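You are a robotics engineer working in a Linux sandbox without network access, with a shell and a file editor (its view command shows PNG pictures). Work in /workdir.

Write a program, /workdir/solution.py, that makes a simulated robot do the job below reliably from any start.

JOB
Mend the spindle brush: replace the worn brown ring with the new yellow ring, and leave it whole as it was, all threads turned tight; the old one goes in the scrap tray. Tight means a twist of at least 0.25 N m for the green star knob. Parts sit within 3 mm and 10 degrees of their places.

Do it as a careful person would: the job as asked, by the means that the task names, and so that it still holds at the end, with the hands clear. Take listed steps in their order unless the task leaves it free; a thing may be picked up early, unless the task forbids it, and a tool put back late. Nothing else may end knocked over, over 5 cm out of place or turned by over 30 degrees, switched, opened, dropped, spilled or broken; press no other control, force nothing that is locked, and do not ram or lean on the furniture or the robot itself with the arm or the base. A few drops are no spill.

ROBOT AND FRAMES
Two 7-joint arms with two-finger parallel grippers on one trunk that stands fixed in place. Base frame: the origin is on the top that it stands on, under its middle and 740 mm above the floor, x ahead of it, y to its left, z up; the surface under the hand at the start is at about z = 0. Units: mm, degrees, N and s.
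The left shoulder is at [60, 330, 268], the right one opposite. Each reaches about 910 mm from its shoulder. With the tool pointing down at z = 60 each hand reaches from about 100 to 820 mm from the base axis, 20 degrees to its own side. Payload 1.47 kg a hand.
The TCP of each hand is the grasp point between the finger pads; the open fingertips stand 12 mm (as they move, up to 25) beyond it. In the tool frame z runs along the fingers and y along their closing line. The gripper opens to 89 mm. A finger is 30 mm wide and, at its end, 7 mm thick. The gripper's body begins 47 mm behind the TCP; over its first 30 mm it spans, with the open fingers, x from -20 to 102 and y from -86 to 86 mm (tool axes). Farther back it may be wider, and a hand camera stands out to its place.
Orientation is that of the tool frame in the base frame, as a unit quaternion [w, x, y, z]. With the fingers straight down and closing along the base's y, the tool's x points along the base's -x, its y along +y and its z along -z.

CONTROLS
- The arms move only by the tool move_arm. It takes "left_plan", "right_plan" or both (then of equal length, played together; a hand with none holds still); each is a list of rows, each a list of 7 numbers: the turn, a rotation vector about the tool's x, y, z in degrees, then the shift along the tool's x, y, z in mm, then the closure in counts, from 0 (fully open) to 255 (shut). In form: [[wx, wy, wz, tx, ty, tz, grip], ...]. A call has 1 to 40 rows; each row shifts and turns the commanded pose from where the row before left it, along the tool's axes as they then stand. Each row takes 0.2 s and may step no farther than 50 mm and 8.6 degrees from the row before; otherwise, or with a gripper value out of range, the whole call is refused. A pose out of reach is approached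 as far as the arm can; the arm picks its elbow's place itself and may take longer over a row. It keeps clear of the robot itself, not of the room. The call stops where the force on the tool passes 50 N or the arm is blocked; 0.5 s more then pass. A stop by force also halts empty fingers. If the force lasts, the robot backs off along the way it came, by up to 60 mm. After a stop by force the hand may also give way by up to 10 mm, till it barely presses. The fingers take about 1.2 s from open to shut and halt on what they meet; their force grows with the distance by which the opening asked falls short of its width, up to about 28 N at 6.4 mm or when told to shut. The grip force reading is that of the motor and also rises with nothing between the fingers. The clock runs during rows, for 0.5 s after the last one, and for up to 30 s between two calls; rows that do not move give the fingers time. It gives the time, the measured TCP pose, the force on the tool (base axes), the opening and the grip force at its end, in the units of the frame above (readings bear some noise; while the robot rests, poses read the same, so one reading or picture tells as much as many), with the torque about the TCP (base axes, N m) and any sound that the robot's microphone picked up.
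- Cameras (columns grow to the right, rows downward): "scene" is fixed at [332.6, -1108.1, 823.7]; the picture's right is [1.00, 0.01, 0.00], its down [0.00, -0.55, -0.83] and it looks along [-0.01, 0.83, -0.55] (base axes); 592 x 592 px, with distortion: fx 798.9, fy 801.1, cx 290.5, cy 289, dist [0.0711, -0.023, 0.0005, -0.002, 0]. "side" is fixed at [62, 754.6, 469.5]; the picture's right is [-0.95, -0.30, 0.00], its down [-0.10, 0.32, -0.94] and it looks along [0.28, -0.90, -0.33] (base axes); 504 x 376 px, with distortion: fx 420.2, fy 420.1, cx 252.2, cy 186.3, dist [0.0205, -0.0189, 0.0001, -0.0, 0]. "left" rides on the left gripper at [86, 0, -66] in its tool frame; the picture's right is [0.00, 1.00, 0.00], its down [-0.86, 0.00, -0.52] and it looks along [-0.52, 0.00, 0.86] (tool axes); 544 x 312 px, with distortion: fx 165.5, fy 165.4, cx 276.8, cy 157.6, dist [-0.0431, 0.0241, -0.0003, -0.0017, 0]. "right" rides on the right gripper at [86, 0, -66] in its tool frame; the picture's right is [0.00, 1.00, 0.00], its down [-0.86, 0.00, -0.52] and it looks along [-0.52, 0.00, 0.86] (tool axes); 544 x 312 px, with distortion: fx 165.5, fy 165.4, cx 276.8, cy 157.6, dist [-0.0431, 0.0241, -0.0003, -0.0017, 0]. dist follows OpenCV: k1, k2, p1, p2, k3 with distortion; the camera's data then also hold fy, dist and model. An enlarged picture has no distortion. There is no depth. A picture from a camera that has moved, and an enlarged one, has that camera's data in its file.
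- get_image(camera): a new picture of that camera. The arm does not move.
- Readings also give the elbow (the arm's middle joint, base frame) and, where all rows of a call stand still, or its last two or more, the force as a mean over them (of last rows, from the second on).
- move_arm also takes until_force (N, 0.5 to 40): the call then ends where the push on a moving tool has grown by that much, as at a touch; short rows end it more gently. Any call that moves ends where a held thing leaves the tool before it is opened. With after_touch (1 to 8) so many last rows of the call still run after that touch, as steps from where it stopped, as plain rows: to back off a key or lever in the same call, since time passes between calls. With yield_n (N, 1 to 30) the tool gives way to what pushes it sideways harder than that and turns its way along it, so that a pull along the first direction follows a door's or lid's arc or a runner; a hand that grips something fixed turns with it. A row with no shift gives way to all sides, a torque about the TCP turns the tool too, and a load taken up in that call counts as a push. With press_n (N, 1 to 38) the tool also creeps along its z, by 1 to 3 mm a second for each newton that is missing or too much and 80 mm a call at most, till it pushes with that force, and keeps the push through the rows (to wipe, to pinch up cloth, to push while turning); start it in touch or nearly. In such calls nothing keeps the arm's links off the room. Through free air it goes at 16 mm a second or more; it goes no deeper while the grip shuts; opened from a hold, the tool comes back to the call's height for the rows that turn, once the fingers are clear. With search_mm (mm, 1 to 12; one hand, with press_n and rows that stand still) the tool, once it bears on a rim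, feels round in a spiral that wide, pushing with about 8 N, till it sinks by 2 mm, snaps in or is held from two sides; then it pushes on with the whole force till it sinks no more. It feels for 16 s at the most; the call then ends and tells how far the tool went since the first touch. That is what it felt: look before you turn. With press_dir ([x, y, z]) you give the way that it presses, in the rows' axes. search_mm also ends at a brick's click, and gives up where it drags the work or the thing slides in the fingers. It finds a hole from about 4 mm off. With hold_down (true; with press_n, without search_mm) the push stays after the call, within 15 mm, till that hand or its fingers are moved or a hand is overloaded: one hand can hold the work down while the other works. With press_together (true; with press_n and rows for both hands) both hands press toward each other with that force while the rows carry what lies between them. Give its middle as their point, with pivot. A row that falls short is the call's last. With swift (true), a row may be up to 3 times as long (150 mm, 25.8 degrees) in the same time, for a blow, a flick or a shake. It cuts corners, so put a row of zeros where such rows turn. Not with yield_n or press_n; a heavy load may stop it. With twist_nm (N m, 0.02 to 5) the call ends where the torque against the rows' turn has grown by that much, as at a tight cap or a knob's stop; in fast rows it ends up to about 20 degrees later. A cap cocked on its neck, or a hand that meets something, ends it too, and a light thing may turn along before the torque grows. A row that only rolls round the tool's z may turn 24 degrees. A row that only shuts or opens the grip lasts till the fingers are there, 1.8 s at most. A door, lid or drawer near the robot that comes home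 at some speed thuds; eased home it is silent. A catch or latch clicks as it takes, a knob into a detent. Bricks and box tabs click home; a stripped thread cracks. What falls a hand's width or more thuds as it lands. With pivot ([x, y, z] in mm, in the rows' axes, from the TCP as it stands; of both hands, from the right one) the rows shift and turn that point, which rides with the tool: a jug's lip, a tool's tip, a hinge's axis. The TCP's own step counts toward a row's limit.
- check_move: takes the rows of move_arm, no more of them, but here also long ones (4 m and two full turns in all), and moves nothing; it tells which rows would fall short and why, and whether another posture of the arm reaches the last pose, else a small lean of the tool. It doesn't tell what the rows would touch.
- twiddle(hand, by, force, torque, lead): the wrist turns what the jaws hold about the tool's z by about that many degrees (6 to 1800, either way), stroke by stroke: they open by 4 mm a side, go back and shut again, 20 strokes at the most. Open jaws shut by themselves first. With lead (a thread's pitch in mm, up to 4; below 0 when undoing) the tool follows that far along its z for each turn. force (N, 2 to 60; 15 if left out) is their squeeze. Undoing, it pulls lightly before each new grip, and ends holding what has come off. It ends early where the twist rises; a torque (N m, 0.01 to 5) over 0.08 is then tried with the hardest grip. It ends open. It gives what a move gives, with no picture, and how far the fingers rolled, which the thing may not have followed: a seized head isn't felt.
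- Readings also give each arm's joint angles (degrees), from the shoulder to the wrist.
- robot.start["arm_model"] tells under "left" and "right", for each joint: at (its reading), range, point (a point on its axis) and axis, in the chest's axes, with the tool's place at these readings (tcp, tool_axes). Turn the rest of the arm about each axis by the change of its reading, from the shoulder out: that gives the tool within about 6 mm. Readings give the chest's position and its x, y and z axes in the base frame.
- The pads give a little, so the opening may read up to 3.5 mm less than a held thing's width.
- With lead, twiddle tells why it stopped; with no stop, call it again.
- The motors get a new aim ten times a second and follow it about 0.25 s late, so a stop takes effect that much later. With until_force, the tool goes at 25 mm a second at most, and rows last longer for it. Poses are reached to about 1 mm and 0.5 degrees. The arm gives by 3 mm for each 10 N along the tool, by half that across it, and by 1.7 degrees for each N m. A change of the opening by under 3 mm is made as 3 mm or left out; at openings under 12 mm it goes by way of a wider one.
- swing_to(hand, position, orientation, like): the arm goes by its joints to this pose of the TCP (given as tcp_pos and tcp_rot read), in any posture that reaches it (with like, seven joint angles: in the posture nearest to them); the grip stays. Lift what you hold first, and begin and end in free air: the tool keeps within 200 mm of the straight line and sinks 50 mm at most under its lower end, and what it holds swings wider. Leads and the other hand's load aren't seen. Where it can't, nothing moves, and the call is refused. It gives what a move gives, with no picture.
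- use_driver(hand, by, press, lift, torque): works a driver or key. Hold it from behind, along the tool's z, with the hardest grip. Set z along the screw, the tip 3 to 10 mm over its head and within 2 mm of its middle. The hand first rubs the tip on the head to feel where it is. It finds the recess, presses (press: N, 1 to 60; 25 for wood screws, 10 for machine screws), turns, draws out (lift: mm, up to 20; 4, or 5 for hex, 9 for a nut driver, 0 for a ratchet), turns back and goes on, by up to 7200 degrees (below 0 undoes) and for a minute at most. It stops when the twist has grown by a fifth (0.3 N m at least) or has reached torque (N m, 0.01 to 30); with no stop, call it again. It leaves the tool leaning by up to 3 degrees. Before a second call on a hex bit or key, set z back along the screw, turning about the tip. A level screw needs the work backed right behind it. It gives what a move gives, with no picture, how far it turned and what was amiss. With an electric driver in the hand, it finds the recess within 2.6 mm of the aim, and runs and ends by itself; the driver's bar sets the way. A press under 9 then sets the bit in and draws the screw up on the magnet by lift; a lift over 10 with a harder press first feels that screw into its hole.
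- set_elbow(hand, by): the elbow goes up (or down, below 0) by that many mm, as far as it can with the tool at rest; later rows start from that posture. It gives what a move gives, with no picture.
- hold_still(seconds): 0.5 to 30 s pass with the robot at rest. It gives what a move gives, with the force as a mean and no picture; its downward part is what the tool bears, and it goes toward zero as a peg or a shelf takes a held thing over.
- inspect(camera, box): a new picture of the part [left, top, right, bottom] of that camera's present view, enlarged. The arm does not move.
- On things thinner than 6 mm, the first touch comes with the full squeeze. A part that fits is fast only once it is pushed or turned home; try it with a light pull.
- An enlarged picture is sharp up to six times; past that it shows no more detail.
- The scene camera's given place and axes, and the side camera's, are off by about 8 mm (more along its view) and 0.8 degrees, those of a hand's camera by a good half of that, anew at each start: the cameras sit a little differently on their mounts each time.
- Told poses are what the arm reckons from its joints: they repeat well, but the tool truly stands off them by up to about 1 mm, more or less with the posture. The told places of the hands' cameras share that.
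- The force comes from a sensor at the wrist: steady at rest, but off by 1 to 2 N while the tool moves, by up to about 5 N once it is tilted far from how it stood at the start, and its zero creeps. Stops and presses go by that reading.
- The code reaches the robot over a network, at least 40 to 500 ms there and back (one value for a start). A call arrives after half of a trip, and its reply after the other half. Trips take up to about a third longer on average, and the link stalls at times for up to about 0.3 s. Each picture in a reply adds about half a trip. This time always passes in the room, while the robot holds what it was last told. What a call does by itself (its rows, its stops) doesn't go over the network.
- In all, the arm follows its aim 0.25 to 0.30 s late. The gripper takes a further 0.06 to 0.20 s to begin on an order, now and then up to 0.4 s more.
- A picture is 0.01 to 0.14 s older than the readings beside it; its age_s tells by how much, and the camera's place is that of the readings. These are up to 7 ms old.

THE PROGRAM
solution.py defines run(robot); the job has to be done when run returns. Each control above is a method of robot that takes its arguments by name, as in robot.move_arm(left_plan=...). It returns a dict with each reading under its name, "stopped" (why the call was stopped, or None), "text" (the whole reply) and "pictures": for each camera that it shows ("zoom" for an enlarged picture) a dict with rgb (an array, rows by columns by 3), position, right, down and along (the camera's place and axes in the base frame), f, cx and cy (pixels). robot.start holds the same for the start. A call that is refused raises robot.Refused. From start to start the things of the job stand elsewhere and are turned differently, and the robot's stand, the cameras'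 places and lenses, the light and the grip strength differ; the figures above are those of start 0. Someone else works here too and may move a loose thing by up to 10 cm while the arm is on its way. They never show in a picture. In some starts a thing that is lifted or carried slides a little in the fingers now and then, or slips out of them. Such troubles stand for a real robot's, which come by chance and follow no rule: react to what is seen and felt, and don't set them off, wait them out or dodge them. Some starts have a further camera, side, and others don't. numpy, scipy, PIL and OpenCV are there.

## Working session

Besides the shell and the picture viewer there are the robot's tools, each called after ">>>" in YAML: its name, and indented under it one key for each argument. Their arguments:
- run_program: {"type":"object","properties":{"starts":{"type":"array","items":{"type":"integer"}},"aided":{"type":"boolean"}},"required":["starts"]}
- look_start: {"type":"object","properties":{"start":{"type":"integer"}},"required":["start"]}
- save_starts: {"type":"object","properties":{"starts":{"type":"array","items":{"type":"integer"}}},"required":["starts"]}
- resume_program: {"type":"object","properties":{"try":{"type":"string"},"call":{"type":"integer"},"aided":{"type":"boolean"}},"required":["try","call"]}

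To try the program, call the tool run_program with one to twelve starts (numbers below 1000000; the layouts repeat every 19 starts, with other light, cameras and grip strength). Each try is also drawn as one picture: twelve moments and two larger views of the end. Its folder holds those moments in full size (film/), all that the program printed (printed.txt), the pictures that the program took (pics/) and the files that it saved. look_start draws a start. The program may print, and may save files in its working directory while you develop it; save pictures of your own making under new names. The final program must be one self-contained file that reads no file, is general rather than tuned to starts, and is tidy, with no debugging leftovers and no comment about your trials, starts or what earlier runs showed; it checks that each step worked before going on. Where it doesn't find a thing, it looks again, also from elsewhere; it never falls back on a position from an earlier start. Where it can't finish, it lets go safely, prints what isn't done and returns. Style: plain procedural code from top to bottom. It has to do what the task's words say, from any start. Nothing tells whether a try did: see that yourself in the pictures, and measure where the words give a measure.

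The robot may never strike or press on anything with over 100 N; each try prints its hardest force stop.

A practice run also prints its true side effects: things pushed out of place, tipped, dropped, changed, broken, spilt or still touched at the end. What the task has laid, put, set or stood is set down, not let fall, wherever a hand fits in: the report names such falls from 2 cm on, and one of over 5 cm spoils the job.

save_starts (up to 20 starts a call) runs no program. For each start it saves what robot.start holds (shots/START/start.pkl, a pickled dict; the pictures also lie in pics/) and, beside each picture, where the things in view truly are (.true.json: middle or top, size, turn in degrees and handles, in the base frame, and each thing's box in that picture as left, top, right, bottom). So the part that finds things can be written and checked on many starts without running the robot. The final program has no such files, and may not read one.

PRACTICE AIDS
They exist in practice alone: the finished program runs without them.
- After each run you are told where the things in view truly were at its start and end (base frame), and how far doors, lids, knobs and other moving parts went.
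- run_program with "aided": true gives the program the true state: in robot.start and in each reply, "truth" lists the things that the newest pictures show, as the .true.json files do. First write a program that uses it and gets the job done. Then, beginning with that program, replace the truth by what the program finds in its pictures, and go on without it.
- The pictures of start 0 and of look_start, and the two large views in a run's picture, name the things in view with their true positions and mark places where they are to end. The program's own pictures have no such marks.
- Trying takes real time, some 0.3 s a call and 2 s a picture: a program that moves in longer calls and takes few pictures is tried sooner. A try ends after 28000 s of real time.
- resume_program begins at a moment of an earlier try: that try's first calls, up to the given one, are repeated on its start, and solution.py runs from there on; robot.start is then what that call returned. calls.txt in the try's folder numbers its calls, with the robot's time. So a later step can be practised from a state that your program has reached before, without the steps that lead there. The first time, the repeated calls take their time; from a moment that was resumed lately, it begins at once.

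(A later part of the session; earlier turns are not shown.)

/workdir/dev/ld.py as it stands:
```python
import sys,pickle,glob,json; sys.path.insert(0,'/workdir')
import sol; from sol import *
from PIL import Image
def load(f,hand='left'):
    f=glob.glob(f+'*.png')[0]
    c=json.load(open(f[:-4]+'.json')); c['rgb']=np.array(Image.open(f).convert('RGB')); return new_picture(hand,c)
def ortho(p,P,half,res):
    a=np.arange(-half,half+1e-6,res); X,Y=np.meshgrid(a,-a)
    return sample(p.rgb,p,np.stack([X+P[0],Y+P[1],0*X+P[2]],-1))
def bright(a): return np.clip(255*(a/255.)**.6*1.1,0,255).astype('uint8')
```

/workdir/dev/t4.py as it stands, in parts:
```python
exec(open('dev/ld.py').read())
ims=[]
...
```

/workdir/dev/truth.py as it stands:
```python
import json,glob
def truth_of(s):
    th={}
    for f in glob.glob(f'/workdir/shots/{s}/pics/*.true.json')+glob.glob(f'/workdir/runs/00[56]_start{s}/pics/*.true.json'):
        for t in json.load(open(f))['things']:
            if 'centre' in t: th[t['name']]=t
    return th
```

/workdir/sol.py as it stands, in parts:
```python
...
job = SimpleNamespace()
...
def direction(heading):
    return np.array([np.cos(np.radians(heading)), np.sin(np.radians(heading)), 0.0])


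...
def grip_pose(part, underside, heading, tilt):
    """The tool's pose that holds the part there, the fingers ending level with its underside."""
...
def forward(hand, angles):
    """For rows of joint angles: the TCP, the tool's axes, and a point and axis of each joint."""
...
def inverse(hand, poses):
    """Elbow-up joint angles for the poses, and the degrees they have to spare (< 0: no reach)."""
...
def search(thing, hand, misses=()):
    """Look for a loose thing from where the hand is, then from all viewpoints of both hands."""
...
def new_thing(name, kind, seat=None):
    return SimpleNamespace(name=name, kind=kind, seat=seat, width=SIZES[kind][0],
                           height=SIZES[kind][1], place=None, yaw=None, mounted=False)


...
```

View /tmp/a.png

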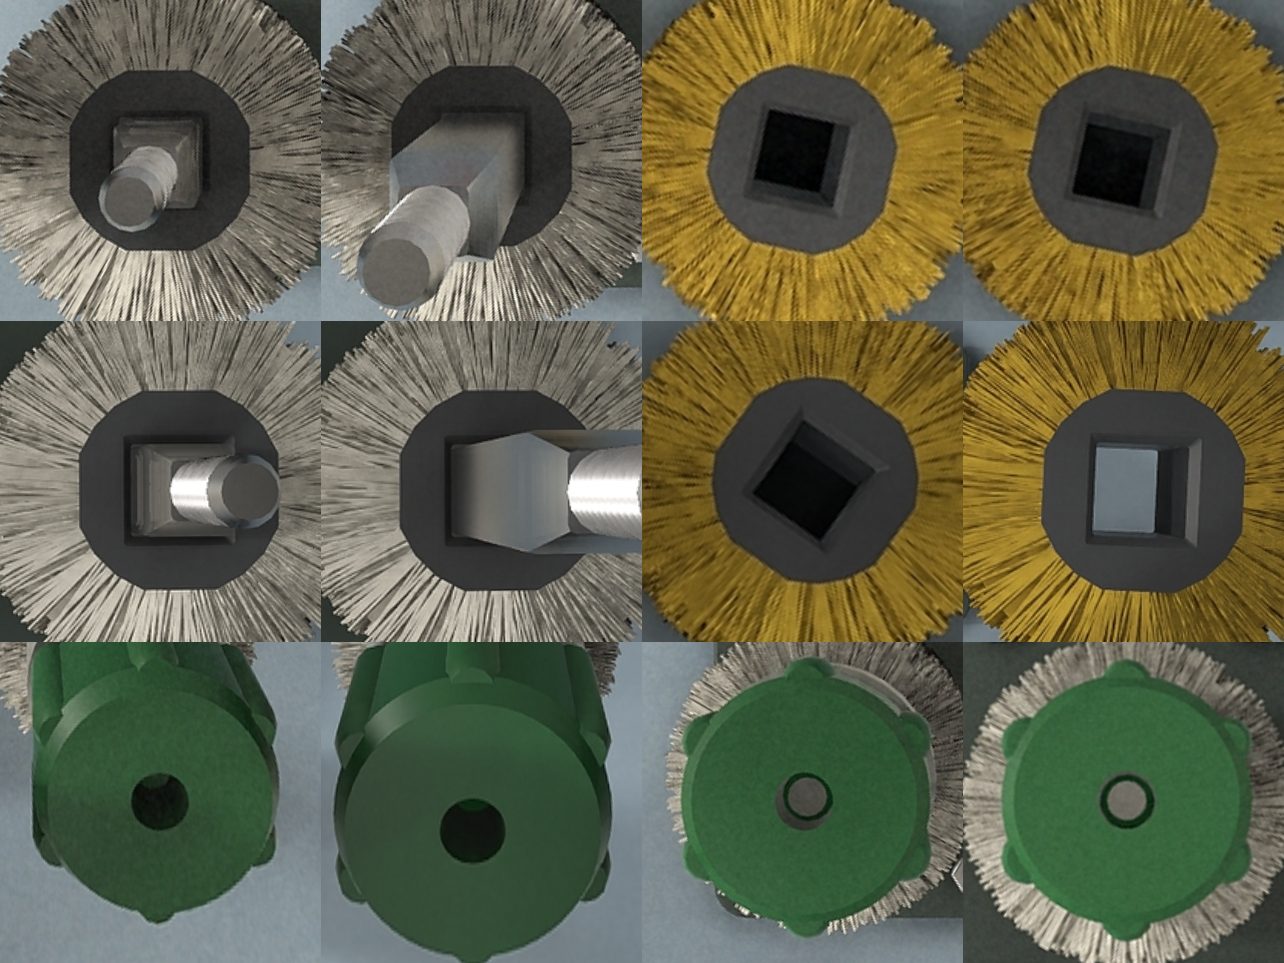

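```bash
cd /workdir && grep -n "choose_stance\|< calibrate\|solve_mount" runs/009_start1/log.txt runs/009_start3/log.txt | cut -c1-200; sed -n 155,200p runs/009_start1/log.txt | cut -c1-200
```

```text
runs/009_start1/log.txt:14:   7.7  < choose_stance = None ('left', np.int64(-180), np.int64(135), np.int64(315))
runs/009_start1/log.txt:60:  39.5   < solve_mount (pic,pic,pic,pic) [ 222. -124.  154.] = ([ 223.3 -120.4  154. ],7) 
runs/009_start1/log.txt:82:  39.5   < solve_mount (pic,pic,pic,pic) [ 223.3 -120.4  154. ] = ([ 223.4 -120.4  154. ],7) 
runs/009_start1/log.txt:83:  39.5  < calibrate = None [ 0.1 -0.3 -3.1  0.1  0.3 -0.4] [ 223.4 -120.4    0. ]
runs/009_start1/log.txt:130:  73.7   < solve_mount (pic,pic,pic,pic) [ 223.4 -120.4  154. ] = ([ 223.  -120.5  154. ],7) 
runs/009_start1/log.txt:152:  73.7   < solve_mount (pic,pic,pic,pic) [ 223.  -120.5  154. ] = ([ 223.  -120.5  154. ],7) 
runs/009_start1/log.txt:153:  73.7  < calibrate = None [ 1.6 -0.2  8.6 -0.5  0.3 -0.3] [ 223.  -120.5    0. ]
runs/009_start3/log.txt:15:  13.3  < choose_stance = None ('left', np.int64(60), np.int64(150), np.int64(315))
runs/009_start3/log.txt:62:  41.1   < solve_mount (pic,pic,pic,pic) [222. 131. 154.] = ([223.6 129.4 154. ],7) 
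runs/009_start3/log.txt:84:  41.1   < solve_mount (pic,pic,pic,pic) [223.6 129.4 154. ] = ([223.5 129.5 154. ],7) 
runs/009_start3/log.txt:85:  41.1  < calibrate = None [-3.3 -1.3  5.4 -0.1  0.3 -0.1] [223.5 129.5   0. ]
runs/009_start3/log.txt:132:  68.1   < solve_mount (pic,pic,pic,pic) [223.5 129.5 154. ] = ([223.2 128.3 154. ],7) 
runs/009_start3/log.txt:154:  68.1   < solve_mount (pic,pic,pic,pic) [223.2 128.3 154. ] = ([223.5 128.8 154. ],7) 
runs/009_start3/log.txt:155:  68.1  < calibrate = None [ 2.4  1.  -7.2  0.7 -0.4 -0.1] [223.5 128.8   0. ]
  73.7   > rest right
  84.4   . 40 sw l [ 223.1 -120.4  241.8] F [0.1 0.  0. ] Mz 0.0 w 75.2 J 69 1 1 113 0 65 160 
  87.7    . 41 mo l [ 223.1 -120.7  180.7] F [ 0.1  0.1 -0.2] Mz 0.01 w 75.2 J 69 5 1 119 0 56 160 
  87.7   < lower left [ 223.  -120.5  180.9] _ 8 = -0.19 
  87.7   . 42 inspect
  87.7    < likeness pic knob [ 223.  -120.5  154. ] 6 = (_,_) 0.78 [ 223.  -126.5  154. ]
  87.7    < fit_edges pic knob [ 223.  -126.5  154. ] 5 0 = ([ 223.3 -120.9  154. ],0,0.71) ERR [ 0.3 -0.9  0. ] yaw -90.0 tilt 0
  87.7   < measure pic knob [ 223.  -120.5  154. ] 6 = ([ 223.3 -120.9  154. ],0) 
  91.8   . 43 mo l [ 222.9 -120.5  180.5] F [-0.1  0.  -0.1] Mz 0.0 w 75.2 J 51 5 20 120 -2 56 -154 
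  92.7   . 44 mo l [ 222.8 -120.5  180.4] F [-0.1  0.  -0.1] Mz -0.01 w 75.2 J 51 5 20 120 -2 56 -153 
  94.9   . 45 mo l [ 223.  -120.2  180.6] F [0.  0.1 0. ] Mz 0.03 w 41.3 J 51 5 20 120 -2 56 -153 
  98.4   . 46 mo l [ 222.9 -119.9  181.5] F [-0.6  0.8  2.4] Mz -0.04 w 41.3 J 58 5 12 119 -1 56 161 
  99.7   . 47 mo l [ 223.1 -120.1  180.6] F [-0.1  0.   0. ] Mz 0.0 w 58.1 J 58 5 12 119 -1 56 161 
 103.2   . 48 mo l [ 223.3 -120.8  180.6] F [0.  0.1 0. ] Mz 0.0 w 58.1 J 42 6 29 119 -3 56 -152 
 104.2   . 49 mo l [ 223.4 -120.6  180.5] F [ 0.1  0.  -0.1] Mz -0.01 w 58.1 J 42 6 29 119 -3 56 -152 
 106.2   . 50 mo l [ 223.6 -120.4  180.7] F [0.1 0.3 0.1] Mz 0.0 w 42.7 J 42 6 29 119 -3 56 -152 
 109.7   . 51 mo l [ 222.9 -120.5  181.8] F [0.3 1.4 2.4] Mz -0.05 w 42.7 J 53 5 18 119 -2 56 162 
 111.0   . 52 mo l [ 222.8 -120.5  180.9] F [ 0.1  0.1 -0.1] Mz 0.0 w 58.4 J 53 5 18 119 -2 56 162 
 114.5   . 53 mo l [ 222.8 -120.4  180.9] F [ 0.1  0.1 -0.3] Mz 0.0 w 58.4 J 44 5 27 119 -3 56 -153 
 115.4   . 54 mo l [ 222.8 -120.3  180.7] F [ 0.   0.  -0.2] Mz 0.0 w 58.4 J 44 5 27 119 -3 56 -152 
 117.5   . 55 mo l [ 223.  -120.2  180.9] F [0.2 0.  0.1] Mz -0.01 w 41.6 J 44 5 27 119 -3 56 -152 
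 121.0   . 56 mo l [ 223.  -120.1  181.9] F [-0.1  1.   2.4] Mz -0.04 w 41.3 J 54 5 16 119 -2 56 161 
 122.3   . 57 mo l [ 222.9 -120.2  181. ] F [ 0.1  0.  -0.1] Mz -0.01 w 58.1 J 54 5 16 119 -2 56 162 
 125.8   . 58 mo l [ 222.6 -120.1  181.4] F [0.1 0.  0. ] Mz -0.01 w 58.1 J 45 5 26 119 -3 56 -153 
 126.7   . 59 mo l [ 222.9 -120.1  181.1] F [ 0.  -0.1  0. ] Mz -0.01 w 58.1 J 45 5 26 119 -3 56 -153 
 128.7   . 60 mo l [ 222.9 -120.1  181.2] F [-0.1 -0.1  0.1] Mz -0.01 w 38.1 J 45 5 26 119 -3 56 -153 
 132.2   . 61 mo l [ 222.8 -120.3  182.3] F [-0.2  1.1  2.6] Mz -0.05 w 38.1 J 55 5 16 119 -2 56 162 
 133.8   . 62 mo l [ 223.3 -120.8  180.5] F [-0.2 -0.1 -0.1] Mz -0.01 w 58.1 J 55 5 16 119 -2 56 162 
 137.3   . 63 mo l [ 223.3 -120.9  180.4] F [ 0.1 -0.1 -0.2] Mz 0.0 w 58.1 J 38 6 33 119 -4 56 -152 
 138.2   . 64 mo l [ 223.  -121.1  180.5] F [-0.1  0.  -0.1] Mz 0.0 w 58.1 J 38 6 33 119 -4 56 -152 
 140.2   . 65 mo l [ 223.4 -120.7  180.7] F [0.  0.2 0.2] Mz 0.01 w 41.3 J 38 6 33 119 -4 56 -152 
 143.7   . 66 mo l [ 223.  -120.3  181.7] F [0.3 1.2 2.5] Mz -0.04 w 40.9 J 51 5 20 119 -2 56 161 
 145.0   . 67 mo l [ 223.  -120.2  180.8] F [-0.1  0.1 -0.1] Mz 0.0 w 58.4 J 51 5 20 119 -2 56 161 
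 148.5   . 68 mo l [ 222.8 -120.4  180.6] F [ 0.2  0.  -0.3] Mz 0.0 w 58.4 J 34 6 37 119 -4 56 -152 
 149.4   . 69 mo l [ 223.  -120.2  180.6] F [ 0.   0.1 -0.1] Mz 0.0 w 58.4 J 34 6 37 119 -4 56 -152 
 151.5   . 70 mo l [ 223.2 -120.1  180.8] F [0.  0.1 0.1] Mz 0.0 w 42.7 J 34 6 37 119 -4 56 -152 
 155.0   . 71 mo l [ 223.  -120.4  181.9] F [-0.6  0.9  2.2] Mz -0.04 w 42.7 J 48 5 22 119 -2 56 162 
 156.4    . 72 mo l [ 223.  -120.4  181.9] F [-0.1 -0.1 -0.2] Mz 0.05 w 42.7 J 48 5 23 119 -2 56 162 stopped in row 4 (left hand): the force on the tool changed by as much as was asked; the commanded 
 157.3    . 73 mo l [ 223.  -120.4  181.9] F [-0.4  0.9  2.2] Mz -0.04 w 42.7 J 48 5 23 119 -2 56 162 
 157.3   < knob_is_free left = False 
 158.6   . 74 mo l [ 222.9 -120.1  180.7] F [ 0.2 -0.2 -0.2] Mz 0.0 w 58.4 J 48 5 23 119 -2 56 162 
 162.1   . 75 mo l [ 222.9 -120.4  180.9] F [-0.1 -0.4 -0.1] Mz -0.01 w 58.4 J 31 6 40 119 -5 57 -151 
 163.0   . 76 mo l [ 222.5 -120.1  187.5] F [ 0.2  0.  -0.3] Mz 0.0 w 58.4 J 31 5 40 119 -4 57 -151 
 165.1   . 77 mo l [ 222.7 -120.   187.6] F [0.2 0.3 0. ] Mz -0.02 w 41.6 J 31 5 40 119 -4 57 -151 
 168.6   . 78 mo l [ 223.2 -120.4  188.3] F [-0.5  1.3  2.7] Mz -0.02 w 41.6 J 45 5 26 119 -2 57 162 
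 170.5    . 79 mo l [ 223.2 -120.1  199.5] F [ 0.1 -0.2 -0.4] Mz -0.01 w 41.6 J 45 4 26 118 -2 59 162 
```

```bash
cd /workdir && grep -v "likeness\|> rest\|< measure" runs/009_start3/log.txt | tail -32 | cut -c1-250; grep -v "likeness\|> rest\|< measure" runs/009_start1/log.txt | tail -48 | cut -c1-250
```

```text
 343.6  > put_on yellow ring
 343.6   > take yellow ring 
 343.6    < choose_grip yellow ring [275.5 -55.    0. ] ((left,_,35),(left,_,35),(right,_,35),(left,_,15)) = (left,150,35) 
 348.0    . 174 sw l [327.9 201.6 279.1] F [ 0.5  0.4 -0.3] Mz 0.04 w 68.5 J 32 -14 0 122 -8 96 -18 
 351.6    . 175 sw l [277.6 -56.7 241.9] F [ 0.2  0.  -0.2] Mz 0.02 w 68.5 J 50 22 3 87 12 104 -157 
 353.2    . 176 mo l [278.6 -56.8  72.5] F [ 0.6 -0.1  0.3] Mz 0.03 w 74.2 J 51 32 3 100 12 81 -161 
 353.2    . 177 inspect
 353.2     < fit_edges pic yellow [273.5 -62.    0. ] 5 0 = ([273.9 -62.    0. ],-10.20,0.79) ERR [-0.1 -1.   0. ] yaw 77.0 tilt 0
 353.2    < choose_grip yellow ring [273.9 -62.    0. ] ((left,[ 28.2 118.2 208.2 298.2],35),(left,[150],35)) = (left,208.20,35) 
 353.2    < choose_grip yellow ring [273.9 -62.    0. ] ((left,[ 28.2 118.2 208.2 298.2],35),(left,_,35),(right,_,35),(left,_,15)) = (left,208.20,35) 
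 357.1    . 178 mo l [278.3 -55.8 243.4] F [ 0.5  0.6 -0.1] Mz 0.08 w 74.2 J 48 22 6 87 12 103 -156 
 358.9    . 179 sw l [276.8 -60.4 242.1] F [0.5 0.4 0.2] Mz 0.02 w 74.2 J 44 1 1 117 34 76 -120 
 360.6    . 180 mo l [274.8 -61.3  71.4] F [ 0.1  0.5 -0.3] Mz 0.04 w 74.2 J 43 18 4 126 41 55 -135 
 360.6    . 181 inspect
 360.6     < fit_edges pic yellow [273.9 -62.    0. ] 5 0 = ([274.3 -61.9   0. ],-9.60,0.79) ERR [ 0.3 -0.9  0. ] yaw 77.0 tilt 0
 360.6    < choose_grip yellow ring [274.3 -61.9   0. ] ((left,[ 28.8 118.8 208.8 298.8],35),(left,[208.2],35)) = (left,208.80,35) 
 362.1    . 182 mo l [276.  -61.4  56.5] F [0.3 0.3 0.2] Mz 0.03 w 74.2 J 43 20 5 126 42 53 -136 
 364.0     . 183 mo l [275.5 -61.8  27. ] F [ 0.4  0.5 -0.1] Mz 0.02 w 74.2 J 42 24 6 125 44 50 -138 
 364.0    < lower left [276.7 -60.6  27. ] _ 8 = 0.04 
 366.0    . 184 mo l [275.5 -61.6  27.1] F [0.3 0.4 0.3] Mz 0.03 w 55.7 J 42 24 6 125 44 50 -138 
 369.9    . 185 mo l [276.  -61.1 242.8] F [ 0.3  0.5 -0.2] Mz 0.03 w 55.7 J 40 1 5 117 34 76 -120 
 369.9   > slide_on 0
 369.9    REFUSED 186 swing_to it found no way there; nothing moved
 371.5    . 187 sw l [276.  -61.2 319.9] F [ 0.1  0.6 -0.5] Mz 0.05 w 55.7 J 39 -1 5 108 34 86 -114 
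 371.5    REFUSED 188 swing_to it found no way there; nothing moved
 373.0    . 189 sw l [275.7 -61.1 400.5] F [0.5 0.4 0. ] Mz 0.02 w 55.7 J 38 -1 5 95 33 97 -108 
 373.0    REFUSED 190 swing_to it found no way there; nothing moved
 374.6    . 191 sw l [275.4 -60.7 479.4] F [ 0.   0.3 -0.2] Mz 0.03 w 55.7 J 37 3 5 77 35 109 -101 
 374.6    REFUSED 192 swing_to it found no way there; nothing moved
 374.6    ! slide_on RuntimeError('the left arm finds no clear way')
 374.6   ! put_on RuntimeError('the left arm finds no clear way')
 374.6  END
 395.9    REFUSED 188 swing_to it found no way there; nothing moved
 397.9    . 189 sw l [ 225.8 -121.2  399.6] F [-2.7 -0.5 -0.7] Mz -0.06 w 75.6 J 51 16 4 73 29 110 -118 
 397.9    REFUSED 190 swing_to it found no way there; nothing moved
 397.9    < choose_grip lower spacer [  32. -144.    0.] ((left,_,35),(left,_,35),(right,_,35),(left,_,15)) = (left,-135,35) 
 399.2    . 191 sw l [ 226.  -121.2  399.9] F [-2.7 -0.6 -0.4] Mz -0.05 w 75.6 J 51 16 4 72 30 110 -118 
 402.4    . 192 sw l [340.7 330.2 450.4] F [-0.1  0.  -0.2] Mz -0.01 w 75.6 J 0 -32 0 109 0 103 0 
 404.1    . 193 sw l [303.5  23.5 385.1] F [-0.4 -0.3  0.6] Mz 0.01 w 75.6 J 40 -25 1 119 18 77 -36 
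 404.1    REFUSED 194 swing_to it found no way there; nothing moved
 405.3    . 195 sw l [304.2  22.9 384.9] F [-0.2  0.1  0.4] Mz 0.01 w 75.6 J 40 -25 1 119 18 77 -36 
 405.3    REFUSED 196 swing_to it found no way there; nothing moved
 406.5    . 197 sw l [304.9  22.3 384.9] F [-0.2  0.2  0.6] Mz 0.02 w 75.6 J 40 -24 1 119 18 77 -36 
 408.2    . 198 sw l [340.7 330.3 450.2] F [-0.1  0.2 -0.3] Mz -0.01 w 75.6 J 0 -32 0 109 0 103 0 
 410.1    . 199 sw l [303.2  24.2 385.3] F [-0.2  0.   0.7] Mz 0.0 w 75.6 J 41 -25 0 119 18 77 -36 
 410.1    REFUSED 200 swing_to it found no way there; nothing moved
 411.4    . 201 sw l [303.8  23.9 399.3] F [-0.2  0.   0.6] Mz 0.0 w 75.6 J 41 -25 0 117 18 79 -35 
 411.4    REFUSED 202 swing_to it found no way there; nothing moved
 411.4    < choose_grip lower spacer [  32. -144.    0.] ((left,_,35),(left,_,35),(right,_,35),(left,_,15)) = (right,-15,35) 
 413.6     . 203 sw l [340.4 330.1 450.5] F [-0.1 -0.1  0.1] Mz -0.03 w 75.6 J 0 -32 0 109 0 103 0 
 414.6    . 204 sw r [ 258.3 -528.   449.3] F [0.4 0.1 0.4] Mz 0.0 w 74.9 J -43 -32 -1 109 -1 103 1 
 416.6    . 205 sw r [ 307.3 -304.6  397.3] F [0.4 0.  0.4] Mz -0.01 w 74.9 J 12 -34 1 118 -7 105 47 
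 418.6    . 206 sw r [ 186.5 -153.6  353.6] F [ 0.5 -0.2  0.5] Mz -0.02 w 74.9 J 67 -36 3 128 -13 107 93 
 420.6    . 207 sw r [  27.8 -142.4  320.5] F [0.6 0.  0.8] Mz 0.0 w 74.9 J 124 -38 3 136 -20 109 140 
 421.7    . 208 sw r [  28.  -143.2  244.9] F [0.5 0.  0.7] Mz 0.01 w 74.9 J 126 -37 1 148 -20 97 145 
 423.4    . 209 mo r [  26.8 -142.9   74.1] F [0.  0.3 0.8] Mz 0.0 w 47.9 J 124 -16 0 164 -25 63 156 
 423.4    . 210 inspect
 423.4     < fit_edges pic spacer [  32. -144.    0.] 5 0 = ([  32.3 -144.     0. ],0,0.81) ERR [0.3 0.  0. ] yaw -60.0 tilt 0
 423.4    < choose_grip lower spacer [  32.3 -144.     0. ] ((left,_,35),(right,[-15],35)) = (right,-15,35) 
 425.0    . 211 mo r [  26.7 -142.5   58.2] F [0.2 0.  0.6] Mz 0.01 w 47.9 J 124 -13 0 164 -26 59 158 
 427.1     . 212 mo r [  25.9 -142.8   28.6] F [ 0.4 -0.1  1.2] Mz 0.01 w 47.9 J 122 -5 0 164 -29 52 162 
 427.1    < lower right [  28.  -142.9   29.4] _ 8 = -0.80 
 428.6    . 213 mo r [  25.6 -142.5   29.2] F [0.2 0.9 3.3] Mz 0.02 w 26.9 J 122 -5 0 164 -29 52 162 
 432.3    . 214 mo r [  27.5 -142.6  243.2] F [0.3 0.1 0.7] Mz 0.0 w 26.9 J 126 -37 2 148 -20 97 144 
 432.3   > lay_aside left
 432.3     < choose_grip lower spacer [  32. -144.    0.] ((right,_,35)) = (right,-150,35) 
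 432.3    < free_place lower spacer right 35 left = ([  32. -144.    0.],-150) 
 432.3    > set_down [  32. -144.    0.] -150
 435.3     . 215 sw r [  27.6 -143.1  320.5] F [ 0.5 -0.1  0.6] Mz 0.0 w 26.9 J 125 -38 3 136 -20 109 140 
 435.3     REFUSED 216 swing_to it found no way there; nothing moved
 436.6     . 217 sw r [  27.6 -142.9  320.3] F [ 0.5 -0.1  0.7] Mz 0.0 w 26.9 J 125 -38 3 136 -20 109 140 
 436.6     REFUSED 218 swing_to it found no way there; nothing moved
 438.0     . 219 sw r [  27.1 -142.8  399.8] F [0.3 0.1 0.4] Mz -0.01 w 26.9 J 121 -35 6 122 -21 119 134 
 438.0     REFUSED 220 swing_to it found no way there; nothing moved
 439.6     . 221 sw r [  27.3 -143.   480.1] F [ 0.2 -0.2  0.5] Mz 0.02 w 26.9 J 123 -30 5 105 -24 131 130 
 439.6     REFUSED 222 swing_to it found no way there; nothing moved
 439.6     ! set_down RuntimeError('the right arm finds no clear way')
 439.6    ! lay_aside RuntimeError('the right arm finds no clear way')
 439.6   ! put_on RuntimeError('the right arm finds no clear way')
 439.6  END
```

```bash
cd /workdir && cat dev/off1.py | head -60; cat > dev/t5.py <<'EOF'
exec(open('dev/ld.py').read())
np.set_printoptions(precision=1,suppress=True,linewidth=200)
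st=pickle.load(open('shots/3/start.pkl','rb'))
job.robot=SimpleNamespace(start=st)
part=new_thing('y','yellow')
def rep(hand,a,goal):
    b=inverse(hand,[goal])[0][0]
    path=np.linspace(a,b,21); t=forward(hand,path)[0]
    print(b,'sink',min(t[0,2],t[-1,2])-t[:,2].min(),'dev',np.linalg.norm(t-np.linspace(t[0],t[-1],21),axis=1).max())
rep('left',np.array([40,1,5,117,34,76,-120.]),grip_pose(part,np.array([223.5,128.8,215])-50*direction(60),60,35))
rep('left',np.array([40,-25,1,119,18,77,-36.]),grip_pose(part,np.array([32,-144,215]),-135,35))
rep('right',np.array([126,-37,2,148,-20,97,144.]),grip_pose(part,np.array([32,-144,215]),-150,35))
EOF
python3 dev/t5.py
```

```text
# offline: survey + stance on saved pictures
import sys,pickle,glob,time; sys.path.insert(0,'/workdir')
import sol; from sol import *
exec(open('dev/truth.py').read())
from PIL import Image
class Rb:
    class Refused(Exception): pass
def setup(s):
    rb=Rb(); rb.start=pickle.load(open(f'shots/{s}/start.pkl','rb')); begin(rb); job.reading=dict(rb.start)
    d=pickle.load(open(glob.glob(f'runs/00[56]_start{s}/survey.pkl')[0],'rb'))
    def trav(h,goal):
        job.reading[h+'_joint angles']=list(inverse(h,[(np.array([300,SIDE[h]*210,450.]),attitude(-170*SIDE[h],31))])[0][0])
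    sol.travel=trav; sol.set_opening=lambda *a:None; sol.wide_picture=lambda h:new_picture(h,d[h]); sol.rise=lambda *a:None
    survey()
if __name__=='__main__':
  np.set_printoptions(precision=0,suppress=True,linewidth=200); ims=[]
  for s in map(int,sys.argv[1:]) if sys.argv[1:] else range(19):
    t=time.time(); T=truth_of(s); setup(s)
    e=[job.axis[:2]-T['green star knob']['centre'][:2],job.yellow.place[:2]-T['yellow ring']['centre'][:2],job.tray.place[:2]]
    choose_stance(); h=job.hand
    g=[choose_grip(job.yellow,job.yellow.place,[(x,HEADINGS,35)]) for x in SIDE]; tr=[choose_grip(job.brown,at_height(job.tray.place,4),[(x,HEADINGS,35)]) for x in SIDE]
    print(s,job.axis[:2],*e,h,job.heading,job.first_heading,job.stroke,roll_range(OTHER[h])[1],'Y',[x and int(x[1]) for x in g],'T',[x and int(x[1]) for x in tr],round(time.time()-t,1),flush=True)
    im=np.zeros(job.room.shape+(3,),'uint8'); im[...,2]=job.bare*200; im[...,0]=(job.room<0)*200
    ims.append(im[::-1,::-1])
  ims+=[0*ims[0]]*(-len(ims)%7)
  Image.fromarray(np.vstack([np.hstack(ims[i:i+7]) for i in range(0,len(ims),7)])).save('/tmp/a.png')
[ 79.9 -16.5   0.  133.1 -21.7  91.4 144.8] sink 21.358104502729333 dev 49.57963851414769
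[ 84.7 -12.8   0.  137.1  43.2  40.2 -80.2] sink 0.0 dev 43.43209183380079
[  68.7  -37.9    0.   149.2   21.2   96.9 -144.1] sink 14.155544116239838 dev 32.51159613571853
```

```bash
cd /workdir && python3 - <<'EOF'
import re,numpy as np
for f in ['runs/009_start1/log.txt','runs/009_start3/log.txt']:
    last={}
    for l in open(f):
        m=re.search(r'\. (\d+) (sw|mo) (.) .* J ((?:-?\d+ ){7})',l)
        if m:
            J=np.array(m.group(4).split(),int)
            if m.group(2)=='sw' and m.group(3) in last and abs(J-last[m.group(3)])[6]>110: print(f[5:15],m.group(1),last[m.group(3)],J-last[m.group(3)])
            last[m.group(3)]=J
EOF
grep -v "likeness\|> rest\|< measure" runs/009_start1/log.txt | tail -70 | head -24| cut -c1-250; python3 -c "
import pickle; s=pickle.load(open('/workdir/shots/3/start.pkl','rb')); print(s['arm_model']['left']['range'])"
```

```text
009_start1 7 [  19  -19   -1  100   17  126 -145] [-19 -13   1   9 -17 -23 145]
009_start1 8 [  19  -19   -1  100   17  126 -145] [ 30 -25   3  51 -15 -53 255]
009_start1 11 [ 49 -44   2 151   2  73 110] [   4    0   -3    0   -2   -1 -238]
009_start1 13 [  53  -44   -1  151    0   72 -128] [ -3   0   3   0   1   0 119]
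009_start1 28 [ 63   1   7 113   0  65  10] [  -4    0    4    1    0    0 -120]
009_start1 30 [  59    1   11  114    0   65 -110] [ -2   0   2   0   0   0 240]
009_start1 32 [ 57   1  13 114   0  65 130] [  -5   15   -8  -15   27   22 -260]
009_start1 40 [  50   19    3   80   27  103 -126] [ 19 -18  -2  33 -27 -38 286]
009_start1 88 [ 61  20   0  88   0  72 151] [  -8   -4    3    9   28   16 -281]
009_start1 192 [  51   16    4   72   30  110 -118] [-51 -48  -4  37 -30  -7 118]
009_start3 4 [-78 -14  45  93  10  97 148] [  48   -3  -22    3    4   15 -147]
009_start3 5 [-30 -17  23  96  14 112   1] [  45   -2  -21    4    4   14 -147]
009_start3 13 [  61    3   10  111    0   66 -109] [  1   0  -1   0   0   0 240]
009_start3 15 [ 62   3   9 111   0  66 131] [  -5    0    5    0   -1    0 -120]
009_start3 30 [  51  -44    0  152    0   73 -129] [ -1   0   1   0   1   0 119]
009_start3 32 [ 50 -44   1 152   1  73 -10] [ -3   0   2   0   1   0 119]
009_start3 174 [ 10 -50   2 157 -30  90 121] [  22   36   -2  -35   22    6 -139]
009_start3 175 [ 32 -14   0 122  -8  96 -18] [  18   36    3  -35   20    8 -139]
 377.7    . 175 mo l [260.1 -15.2 242.7] F [-1.  -0.2  0.5] Mz 0.07 w 55.6 J 41 -20 2 140 42 60 -101 
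 377.7   > slide_on 0
 379.8    . 176 sw l [ 274.9 -121.   241.7] F [-2.7 -0.7 -0.8] Mz -0.06 w 55.6 J 49 22 3 89 26 92 -132 
 379.8     . 177 inspect
 379.8     < fit_edges pic yellow [ 272.8 -120.9  214.8] 6 = ([ 273.7 -121.1  214.8],-2.70,0.79) ERR [ 0.7 -0.1 -0.2] yaw -93.0 tilt 0
 379.8    < check_seat_in_hand -180 = True 
 381.4    . 178 mo l [ 224.6 -119.4  227.2] F [-2.7 -0.4 -0.6] Mz -0.03 w 55.6 J 51 15 5 101 28 85 -130 
 382.3    . 179 mo l [ 225.4 -120.   207.5] F [-2.8 -0.6 -0.4] Mz -0.04 w 55.6 J 51 16 6 103 28 82 -131 
 387.0     . 180 mo l [ 224.6 -120.2  107.5] F [-1.2  1.6  0.4] Mz -0.04 w 55.6 J 53 24 4 108 30 70 -137 
 387.0    < lower left [ 224.2 -120.2  107.9] _ 8 = -0.40 
 388.8     . 181 mo l [ 224.6 -120.1  102.6] F [-2.   0.1  0.2] Mz -0.05 w 55.6 J 53 24 5 109 30 69 -137 stopped in row 6 (left hand): the force on the tool changed by as much as was asked; the commanded pose now li
 390.1     . 182 mo l [ 224.6 -120.2  102.6] F [-2.  -0.2  0.1] Mz -0.05 w 55.6 J 53 24 5 109 30 69 -137 stopped in row 3 (left hand): the force on the tool changed by as much as was asked; the commanded pose now li
 390.1    < lower left [ 224.2 -120.2   96.9] _ 5 = 5.70 
 391.4    . 183 mo l [ 224.7 -120.3  102.5] F [-2.6 -0.6 -0.3] Mz -0.05 w 75.6 J 53 25 5 108 30 70 -137 
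 394.2    . 184 mo l [ 224.4 -121.3  243.1] F [-2.5 -0.6 -0.7] Mz -0.07 w 75.6 J 50 15 6 98 28 87 -128 
 394.2   < slide_on = True 
 394.2  > put_on lower spacer
 394.2   > take lower spacer 
 394.2    < choose_grip lower spacer [  32. -144.    0.] ((left,_,35),(left,_,35),(right,_,35),(left,_,15)) = (left,-150,35) 
 394.2    REFUSED 185 swing_to it found no way there; nothing moved
 395.9    . 186 sw l [ 225.  -121.   320.3] F [-2.6 -0.5 -0.5] Mz -0.05 w 75.6 J 52 14 3 88 28 98 -124 
 395.9    REFUSED 187 swing_to it found no way there; nothing moved
 395.9    REFUSED 188 swing_to it found no way there; nothing moved
 397.9    . 189 sw l [ 225.8 -121.2  399.6] F [-2.7 -0.5 -0.7] Mz -0.06 w 75.6 J 51 16 4 73 29 110 -118 
[[-175.0, 175.0], [-116.0, 118.0], [-175.0, 175.0], [-3.0, 181.0], [-175.0, 175.0], [-95.0, 178.0], [-175.0, 175.0]]
```

```bash
cd /workdir && tail -12 runs/009_start3/calls.txt; tail -40 runs/009_start1/calls.txt | head -14; sed -n 86,108p runs/009_start3/log.txt | cut -c1-160; python3 - <<'EOF'
exec(open('dev/ld.py').read())
np.set_printoptions(precision=1,suppress=True,linewidth=200)
st=pickle.load(open('shots/3/start.pkl','rb'))
job.robot=SimpleNamespace(start=st)
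print(st['arm_model']['left'])
EOF
```

```text
177 353.4 s inspect
178 357.1 s move_arm
179 358.9 s swing_to
180 360.6 s move_arm
181 360.8 s inspect
182 362.1 s move_arm
183 364.0 s move_arm
184 366.0 s move_arm
185 369.9 s move_arm
186 371.5 s swing_to
187 373.0 s swing_to
188 374.6 s swing_to
171 368.5 s inspect
172 369.9 s move_arm
173 371.9 s move_arm
174 374.0 s move_arm
175 377.7 s move_arm
176 379.8 s swing_to
177 379.9 s inspect
178 381.4 s move_arm
179 382.3 s move_arm
180 387.0 s move_arm
181 388.8 s move_arm
182 390.1 s move_arm
183 391.4 s move_arm
184 394.2 s move_arm
  41.1  > calibrate left
  41.1   > rest right
  47.9    . 25 sw r [ 330.2 -257.8  450.2] F [ 0.1 -0.1 -0.3] Mz -0.01 w 75.2 J 14 -32 0 109 0 103 0 
  50.2   . 26 sw l [339.4 351.3 348.7] F [-0.1  0.3  0.1] Mz 0.0 w 0.0 J -3 -38 -1 130 0 88 -64 
  52.3   . 27 sw l [222.7 129.3 239.8] F [0.2 0.  0. ] Mz 0.0 w 0.0 J 52 -44 0 152 0 73 -129 
  54.2   . 28 mo l [222.9 129.5 239.8] F [ 0.3  0.  -0.1] Mz 0.0 w 74.9 J 51 -44 0 152 0 73 -129 
  54.2   . 29 inspect
  54.2   > rest right
  57.9   . 30 sw l [223.2 129.5 239.4] F [0.2 0.1 0.1] Mz 0.0 w 74.9 J 50 -44 1 152 1 73 -10 
  57.9   . 31 inspect
  57.9   > rest right
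  61.5   . 32 sw l [224.  129.4 239.8] F [0.2 0.2 0. ] Mz 0.0 w 74.9 J 47 -44 3 152 2 73 109 
  61.5   . 33 inspect
  61.5   > rest right
  63.4   . 34 sw l [223.4 129.4 235.1] F [ 0.3 -0.1 -0.1] Mz 0.01 w 74.9 J 70 -24 3 141 -23 88 139 
  63.4   . 35 inspect
  63.4   > rest right
  64.9   . 36 sw l [160.7  90.9 240.3] F [ 0.5  0.1 -0.1] Mz 0.04 w 74.9 J 83 -19 2 135 -19 93 149 
  64.9   . 37 inspect
  64.9   > rest right
  66.5   . 38 sw l [248.1  92.2 234.8] F [ 0.6  0.2 -0.1] Mz 0.03 w 74.9 J 76 -15 -4 134 -26 87 140 
  66.5   . 39 inspect
  66.5   > rest right
{'at': [-77.99, -14.42, 45.34, 92.84, 10.26, 97.29, 147.71], 'range': [[-175.0, 175.0], [-116.0, 118.0], [-175.0, 175.0], [-3.0, 181.0], [-175.0, 175.0], [-95.0, 178.0], [-175.0, 175.0]], 'point': [[60.0, 330.0, 0.0], [60.0, 330.0, 0.0], [44.8, 258.6, 283.8], [88.8, 285.8, 293.0], [375.3, 450.2, 412.1], [375.3, 450.2, 412.1], [439.6, 490.8, 315.1]], 'axis': [[0.0, 0.0, -1.0], [-0.9781, 0.2081, 0.0], [0.0518, 0.2436, -0.9685], [-0.5441, 0.8201, 0.1771], [-0.8389, -0.5292, -0.1269], [-0.5336, 0.8457, 0.0004], [0.0002, -0.0004, 1.0]], 'slides': [False, False, False, False, False, False, False], 'tcp': [439.5, 490.9, 165.3], 'tool_axes': [[-1.0, 0.0007, 0.0002], [0.0007, 1.0, 0.0004], [-0.0002, 0.0004, -1.0]]}
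```

```bash
cd /workdir && cat sol.py > solution.py && cat >> solution.py <<'EOF'


def run(robot):
    job.robot = robot
    st = dict(robot.start)
    print(list(st.keys()))
    np.set_printoptions(precision=0, suppress=True)
    def sw(J, like=True):
        J = np.array(J, float)
        tcp, facing = forward('left', J[None])[:2]
        x, y, z, w = Rotation.from_matrix(facing[0]).as_quat().tolist()
        try:
            r = robot.swing_to(hand='left', position=tcp[0].tolist(), orientation=[w, x, y, z], like=J.tolist())
            print('ok', J, np.array(r['left_joint angles']), r['clock'], r['text'][:150].replace('\n', ' '))
            return True
        except robot.Refused as e:
            print('refused', J, e)
            return False
    a = np.array([40, 1, 5, 117, 34, 76, -120.]); b = np.array([79.9, -16.5, 0, 133.1, -21.7, 91.4, 144.8])
    for f in (1, .9, .8, .7, .6, .5, .4):
        if sw(a + f * (b - a)):
            break
    sw(b)
    sw(a)
    sw((a + b) / 2)
    sw(a)
    c = a.copy(); c[6] = 145
    sw(c); sw(a)
    c = b.copy(); c[6] = -120
    sw(c); sw(b)
    c = b.copy(); c[6] = -20
    sw(c); sw(b)
EOF
```

```text
(no output)
```

>>> resume_program:
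  try: "009_start3"
  call: 185
  aided: true

```text
start 3: the program ran to its end; ended at 392 s after 15 calls; force stops 0; side effects: brush ring2 is still touched; picture: runs/010_start3/film.png
truly, at the start (base frame, mm): black ring middle [223.0, 130.0, 32.0], turned -90.0 degrees; black ring middle [223.0, 130.0, 58.0], turned -90.0 degrees; red spacer middle [223.0, 130.0, 71.0], turned -90.0 degrees; yellow ring middle [274.0, -61.0, 8.0], turned 77.0 degrees; red spacer middle [223.0, 130.0, 97.0], turned -90.0 degrees; white ring middle [223.0, 130.0, 110.0], turned -90.0 degrees; red spacer middle [223.0, 130.0, 123.0], turned -90.0 degrees; white ring middle [223.0, 130.0, 136.0], turned -90.0 degrees; silver flange middle [223.0, 130.0, 149.0], turned -90.0 degrees; green star knob middle [223.0, 130.0, 164.0], turned -90.0 degrees; worn brown ring middle [223.0, 130.0, 84.0], turned -90.0 degrees; brush scrap top [250.0, 415.0, 4.0], turned -87.0 degrees; leaflet middle [581.0, 30.0, 133.0], turned -88.0 degrees
truly, at the end (base frame, mm): black ring middle [223.0, 130.0, 32.0], turned -90.0 degrees; black ring middle [223.0, 130.0, 58.0], turned -90.0 degrees; red spacer middle [223.0, 130.0, 71.0], turned -90.0 degrees; yellow ring middle [203.0, 99.0, 234.0], turned 148.0 degrees; red spacer middle [64.0, 128.0, 5.0], turned -150.0 degrees; white ring middle [192.0, 1.0, 8.0], turned -91.0 degrees; red spacer middle [352.0, 145.0, 5.0], turned -90.0 degrees; white ring middle [319.0, 48.0, 8.0], turned -89.0 degrees; silver flange middle [144.0, 224.0, 5.0], turned -90.0 degrees; green star knob middle [304.0, 223.0, 10.0], turned -132.0 degrees; worn brown ring middle [249.0, 418.0, 12.0], turned -45.0 degrees; brush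 scrap top [250.0, 415.0, 4.0], turned -87.0 degrees; scrap tray middle [250.0, 415.0, 15.0], turned -87.0 degrees; leaflet middle [581.0, 30.0, 133.0], turned -88.0 degrees
ght_joint angles', 'right_elbow', "left joints allow a turn about the tool's z of", 'chest position', 'chest axes', 'truth', 'pictures', 'arm_model']
refused [ 80. -16.   0. 133. -22.  91. 145.] it found no way there; nothing moved
refused [ 76. -15.   0. 131. -16.  90. 118.] it found no way there; nothing moved
refused [ 72. -13.   1. 130. -11.  88.  92.] it found no way there; nothing moved
refused [ 68. -11.   2. 128.  -5.  87.  65.] it found no way there; nothing moved
ok [ 64. -10.   2. 127.   1.  85.  39.] [ 61. -10.   5. 127.   1.  85.  38.] 374.6 clock: 374.6 left_tcp_pos: [189.1, 37.0, 221.6] left_tcp_rot: [-0.15, 0.955, -0.225, -0.119] left_force: [0.2, 0.1, -0.3] left_moment: [0.0, 0.03, 0.0
refused [ 80. -16.   0. 133. -22.  91. 145.] it found no way there; nothing moved
ok [  40.    1.    5.  117.   34.   76. -120.] [  41.    1.    4.  117.   34.   76. -120.] 378.8 clock: 378.8 left_tcp_pos: [275.3, -59.8, 243.7] left_tcp_rot: [-0.287, -0.228, 0.927, -0.076] left_force: [0.4, 0.2, -0.2] left_moment: [-0.01, 0.05,
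ok [ 60.  -8.   2. 125.   6.  84.  12.] [ 56.  -8.   6. 125.   7.  84.  12.] 382.3 clock: 382.3 left_tcp_pos: [193.1, 20.9, 220.7] left_tcp_rot: [-0.071, 0.897, -0.399, -0.174] left_force: [0.5, 0.3, -0.4] left_moment: [-0.02, 0.08, 
ok [  40.    1.    5.  117.   34.   76. -120.] [  42.    1.    3.  117.   34.   76. -120.] 385.7 clock: 385.7 left_tcp_pos: [275.2, -60.1, 244.5] left_tcp_rot: [-0.29, -0.229, 0.926, -0.075] left_force: [0.3, 0.5, -0.1] left_moment: [-0.04, 0.04, 
refused [ 40.   1.   5. 117.  34.  76. 145.] it found no way there; nothing moved
ok [  40.    1.    5.  117.   34.   76. -120.] [  42.    1.    3.  117.   34.   76. -120.] 386.8 clock: 386.8 left_tcp_pos: [274.8, -60.1, 244.2] left_tcp_rot: [-0.289, -0.229, 0.927, -0.074] left_force: [0.4, 0.4, -0.2] left_moment: [-0.04, 0.06,
ok [  80.  -16.    0.  133.  -22.   91. -120.] [  78.  -16.    2.  133.  -21.   91. -120.] 388.7 clock: 388.7 left_tcp_pos: [197.4, 82.9, 242.4] left_tcp_rot: [0.091, 0.205, 0.931, 0.288] left_force: [0.3, 0.2, -0.6] left_moment: [0.0, 0.04, 0.01]
refused [ 80. -16.   0. 133. -22.  91. 145.] it found no way there; nothing moved
ok [ 80. -16.   0. 133. -22.  91. -20.] [ 76. -16.   4. 133. -21.  91. -21.] 391.7 clock: 391.7 left_tcp_pos: [197.0, 82.9, 242.0] left_tcp_rot: [0.278, -0.581, 0.756, 0.116] left_force: [0.5, 0.1, -0.5] left_moment: [0.01, 0.05, 0.0
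refused [ 80. -16.   0. 133. -22.  91. 145.] it found no way there; nothing moved
```

```bash
cd /workdir && cat sol.py > solution.py && cat >> solution.py <<'EOF'


def run(robot):
    job.robot = robot
    np.set_printoptions(precision=0, suppress=True)
    K = "left joints allow a turn about the tool's z of"
    def sw(J, like=True):
        J = np.array(J, float)
        tcp, facing = forward('left', J[None])[:2]
        x, y, z, w = Rotation.from_matrix(facing[0]).as_quat().tolist()
        try:
            r = robot.swing_to(hand='left', position=tcp[0].tolist(), orientation=[w, x, y, z], **(dict(like=J.tolist()) if like else {}))
            print('ok', J, np.array(r['left_joint angles']), r['clock'], r.get(K))
            return True
        except robot.Refused as e:
            print('no', J, like)
            return False
    a = np.array([40, 1, 5, 117, 34, 76, -120.]); b = np.array([79.9, -16.5, 0, 133.1, -21.7, 91.4, 144.8])
    for j in (-60, 0, 30, 50, 70, 100, 145):
        c = a.copy(); c[6] = j
        sw(c)
    r = robot.move_arm(left_plan=[[0, 0, -20, 0, 0, 0, 255]] * 5); print(r['left_joint angles'], r['stopped'], r.get(K))
    sw(b); sw(b, False); sw(a)
    r = robot.move_arm(left_plan=[[0, 0, 0, 0, 0, 0, 40]] * 5); print(r['left_joint angles'], r['stopped'], r.get(K))
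    sw(a); sw(b); sw(a)
EOF
```

```text
(no output)
```

>>> resume_program:
  try: "009_start3"
  call: 185

```text
start 3: the program ran to its end; ended at 406 s after 15 calls; force stops 0; side effects: none; picture: runs/011_start3/film.png
truly, at the start (base frame, mm): black ring middle [223.0, 130.0, 32.0], turned -90.0 degrees; black ring middle [223.0, 130.0, 58.0], turned -90.0 degrees; red spacer middle [223.0, 130.0, 71.0], turned -90.0 degrees; yellow ring middle [274.0, -61.0, 8.0], turned 77.0 degrees; red spacer middle [223.0, 130.0, 97.0], turned -90.0 degrees; white ring middle [223.0, 130.0, 110.0], turned -90.0 degrees; red spacer middle [223.0, 130.0, 123.0], turned -90.0 degrees; white ring middle [223.0, 130.0, 136.0], turned -90.0 degrees; silver flange middle [223.0, 130.0, 149.0], turned -90.0 degrees; green star knob middle [223.0, 130.0, 164.0], turned -90.0 degrees; worn brown ring middle [223.0, 130.0, 84.0], turned -90.0 degrees; brush scrap top [250.0, 415.0, 4.0], turned -87.0 degrees; leaflet middle [581.0, 30.0, 133.0], turned -88.0 degrees
truly, at the end (base frame, mm): black ring middle [223.0, 130.0, 32.0], turned -90.0 degrees; red spacer middle [223.0, 130.0, 45.0], turned -90.0 degrees; black ring middle [223.0, 130.0, 58.0], turned -90.0 degrees; red spacer middle [223.0, 130.0, 71.0], turned -90.0 degrees; yellow ring middle [292.0, -1.0, 8.0], turned 47.0 degrees; red spacer middle [64.0, 128.0, 5.0], turned -150.0 degrees; white ring middle [192.0, 1.0, 8.0], turned -91.0 degrees; red spacer middle [352.0, 145.0, 5.0], turned -90.0 degrees; white ring middle [319.0, 48.0, 8.0], turned -89.0 degrees; silver flange middle [144.0, 224.0, 5.0], turned -90.0 degrees; green star knob middle [304.0, 223.0, 10.0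], turned -132.0 degrees; worn brown ring middle [249.0, 418.0, 12.0], turned -45.0 degrees; brush scrap top [250.0, 415.0, 4.0], turned -87.0 degrees; leaflet middle [581.0, 30.0, 133.0], turned -88.0 degrees
ok [ 40.   1.   5. 117.  34.  76. -60.] [ 39.   1.   6. 117.  34.  76. -60.] 372.0 None
ok [ 40.   1.   5. 117.  34.  76.   0.] [ 39.   1.   6. 117.  34.  76.   0.] 374.0 None
ok [ 40.   1.   5. 117.  34.  76.  30.] [ 38.   1.   7. 117.  34.  76.  30.] 375.5 None
ok [ 40.   1.   5. 117.  34.  76.  50.] [ 38.   1.   7. 117.  34.  76.  50.] 376.8 None
ok [ 40.   1.   5. 117.  34.  76.  70.] [ 38.   1.   7. 117.  34.  76.  70.] 378.0 None
ok [ 40.   1.   5. 117.  34.  76. 100.] [ 38.   1.   7. 117.  34.  76. 100.] 379.5 None
ok [ 40.   1.   5. 117.  34.  76. 145.] [ 38.   1.   7. 117.  34.  76. 145.] 381.3 None
[108.7, 80.0, -115.9, 110.7, 88.8, 141.7, 175.3] None [350.0, 0.0]
no [ 80. -16.   0. 133. -22.  91. 145.] True
no [ 80. -16.   0. 133. -22.  91. 145.] False
no [  40.    1.    5.  117.   34.   76. -120.] True
[108.7, 79.9, -115.9, 110.7, 88.8, 141.6, 175.2] None [350.0, 0.0]
ok [  40.    1.    5.  117.   34.   76. -120.] [  45.    1.    0.  117.   34.   76. -120.] 394.2 None
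ok [ 80. -16.   0. 133. -22.  91. 145.] [ 74. -17.   5. 133. -21.  91. 143.] 400.2 None
ok [  40.    1.    5.  117.   34.   76. -120.] [  54.    1.   -9.  117.   34.   76. -120.] 406.3 None
```

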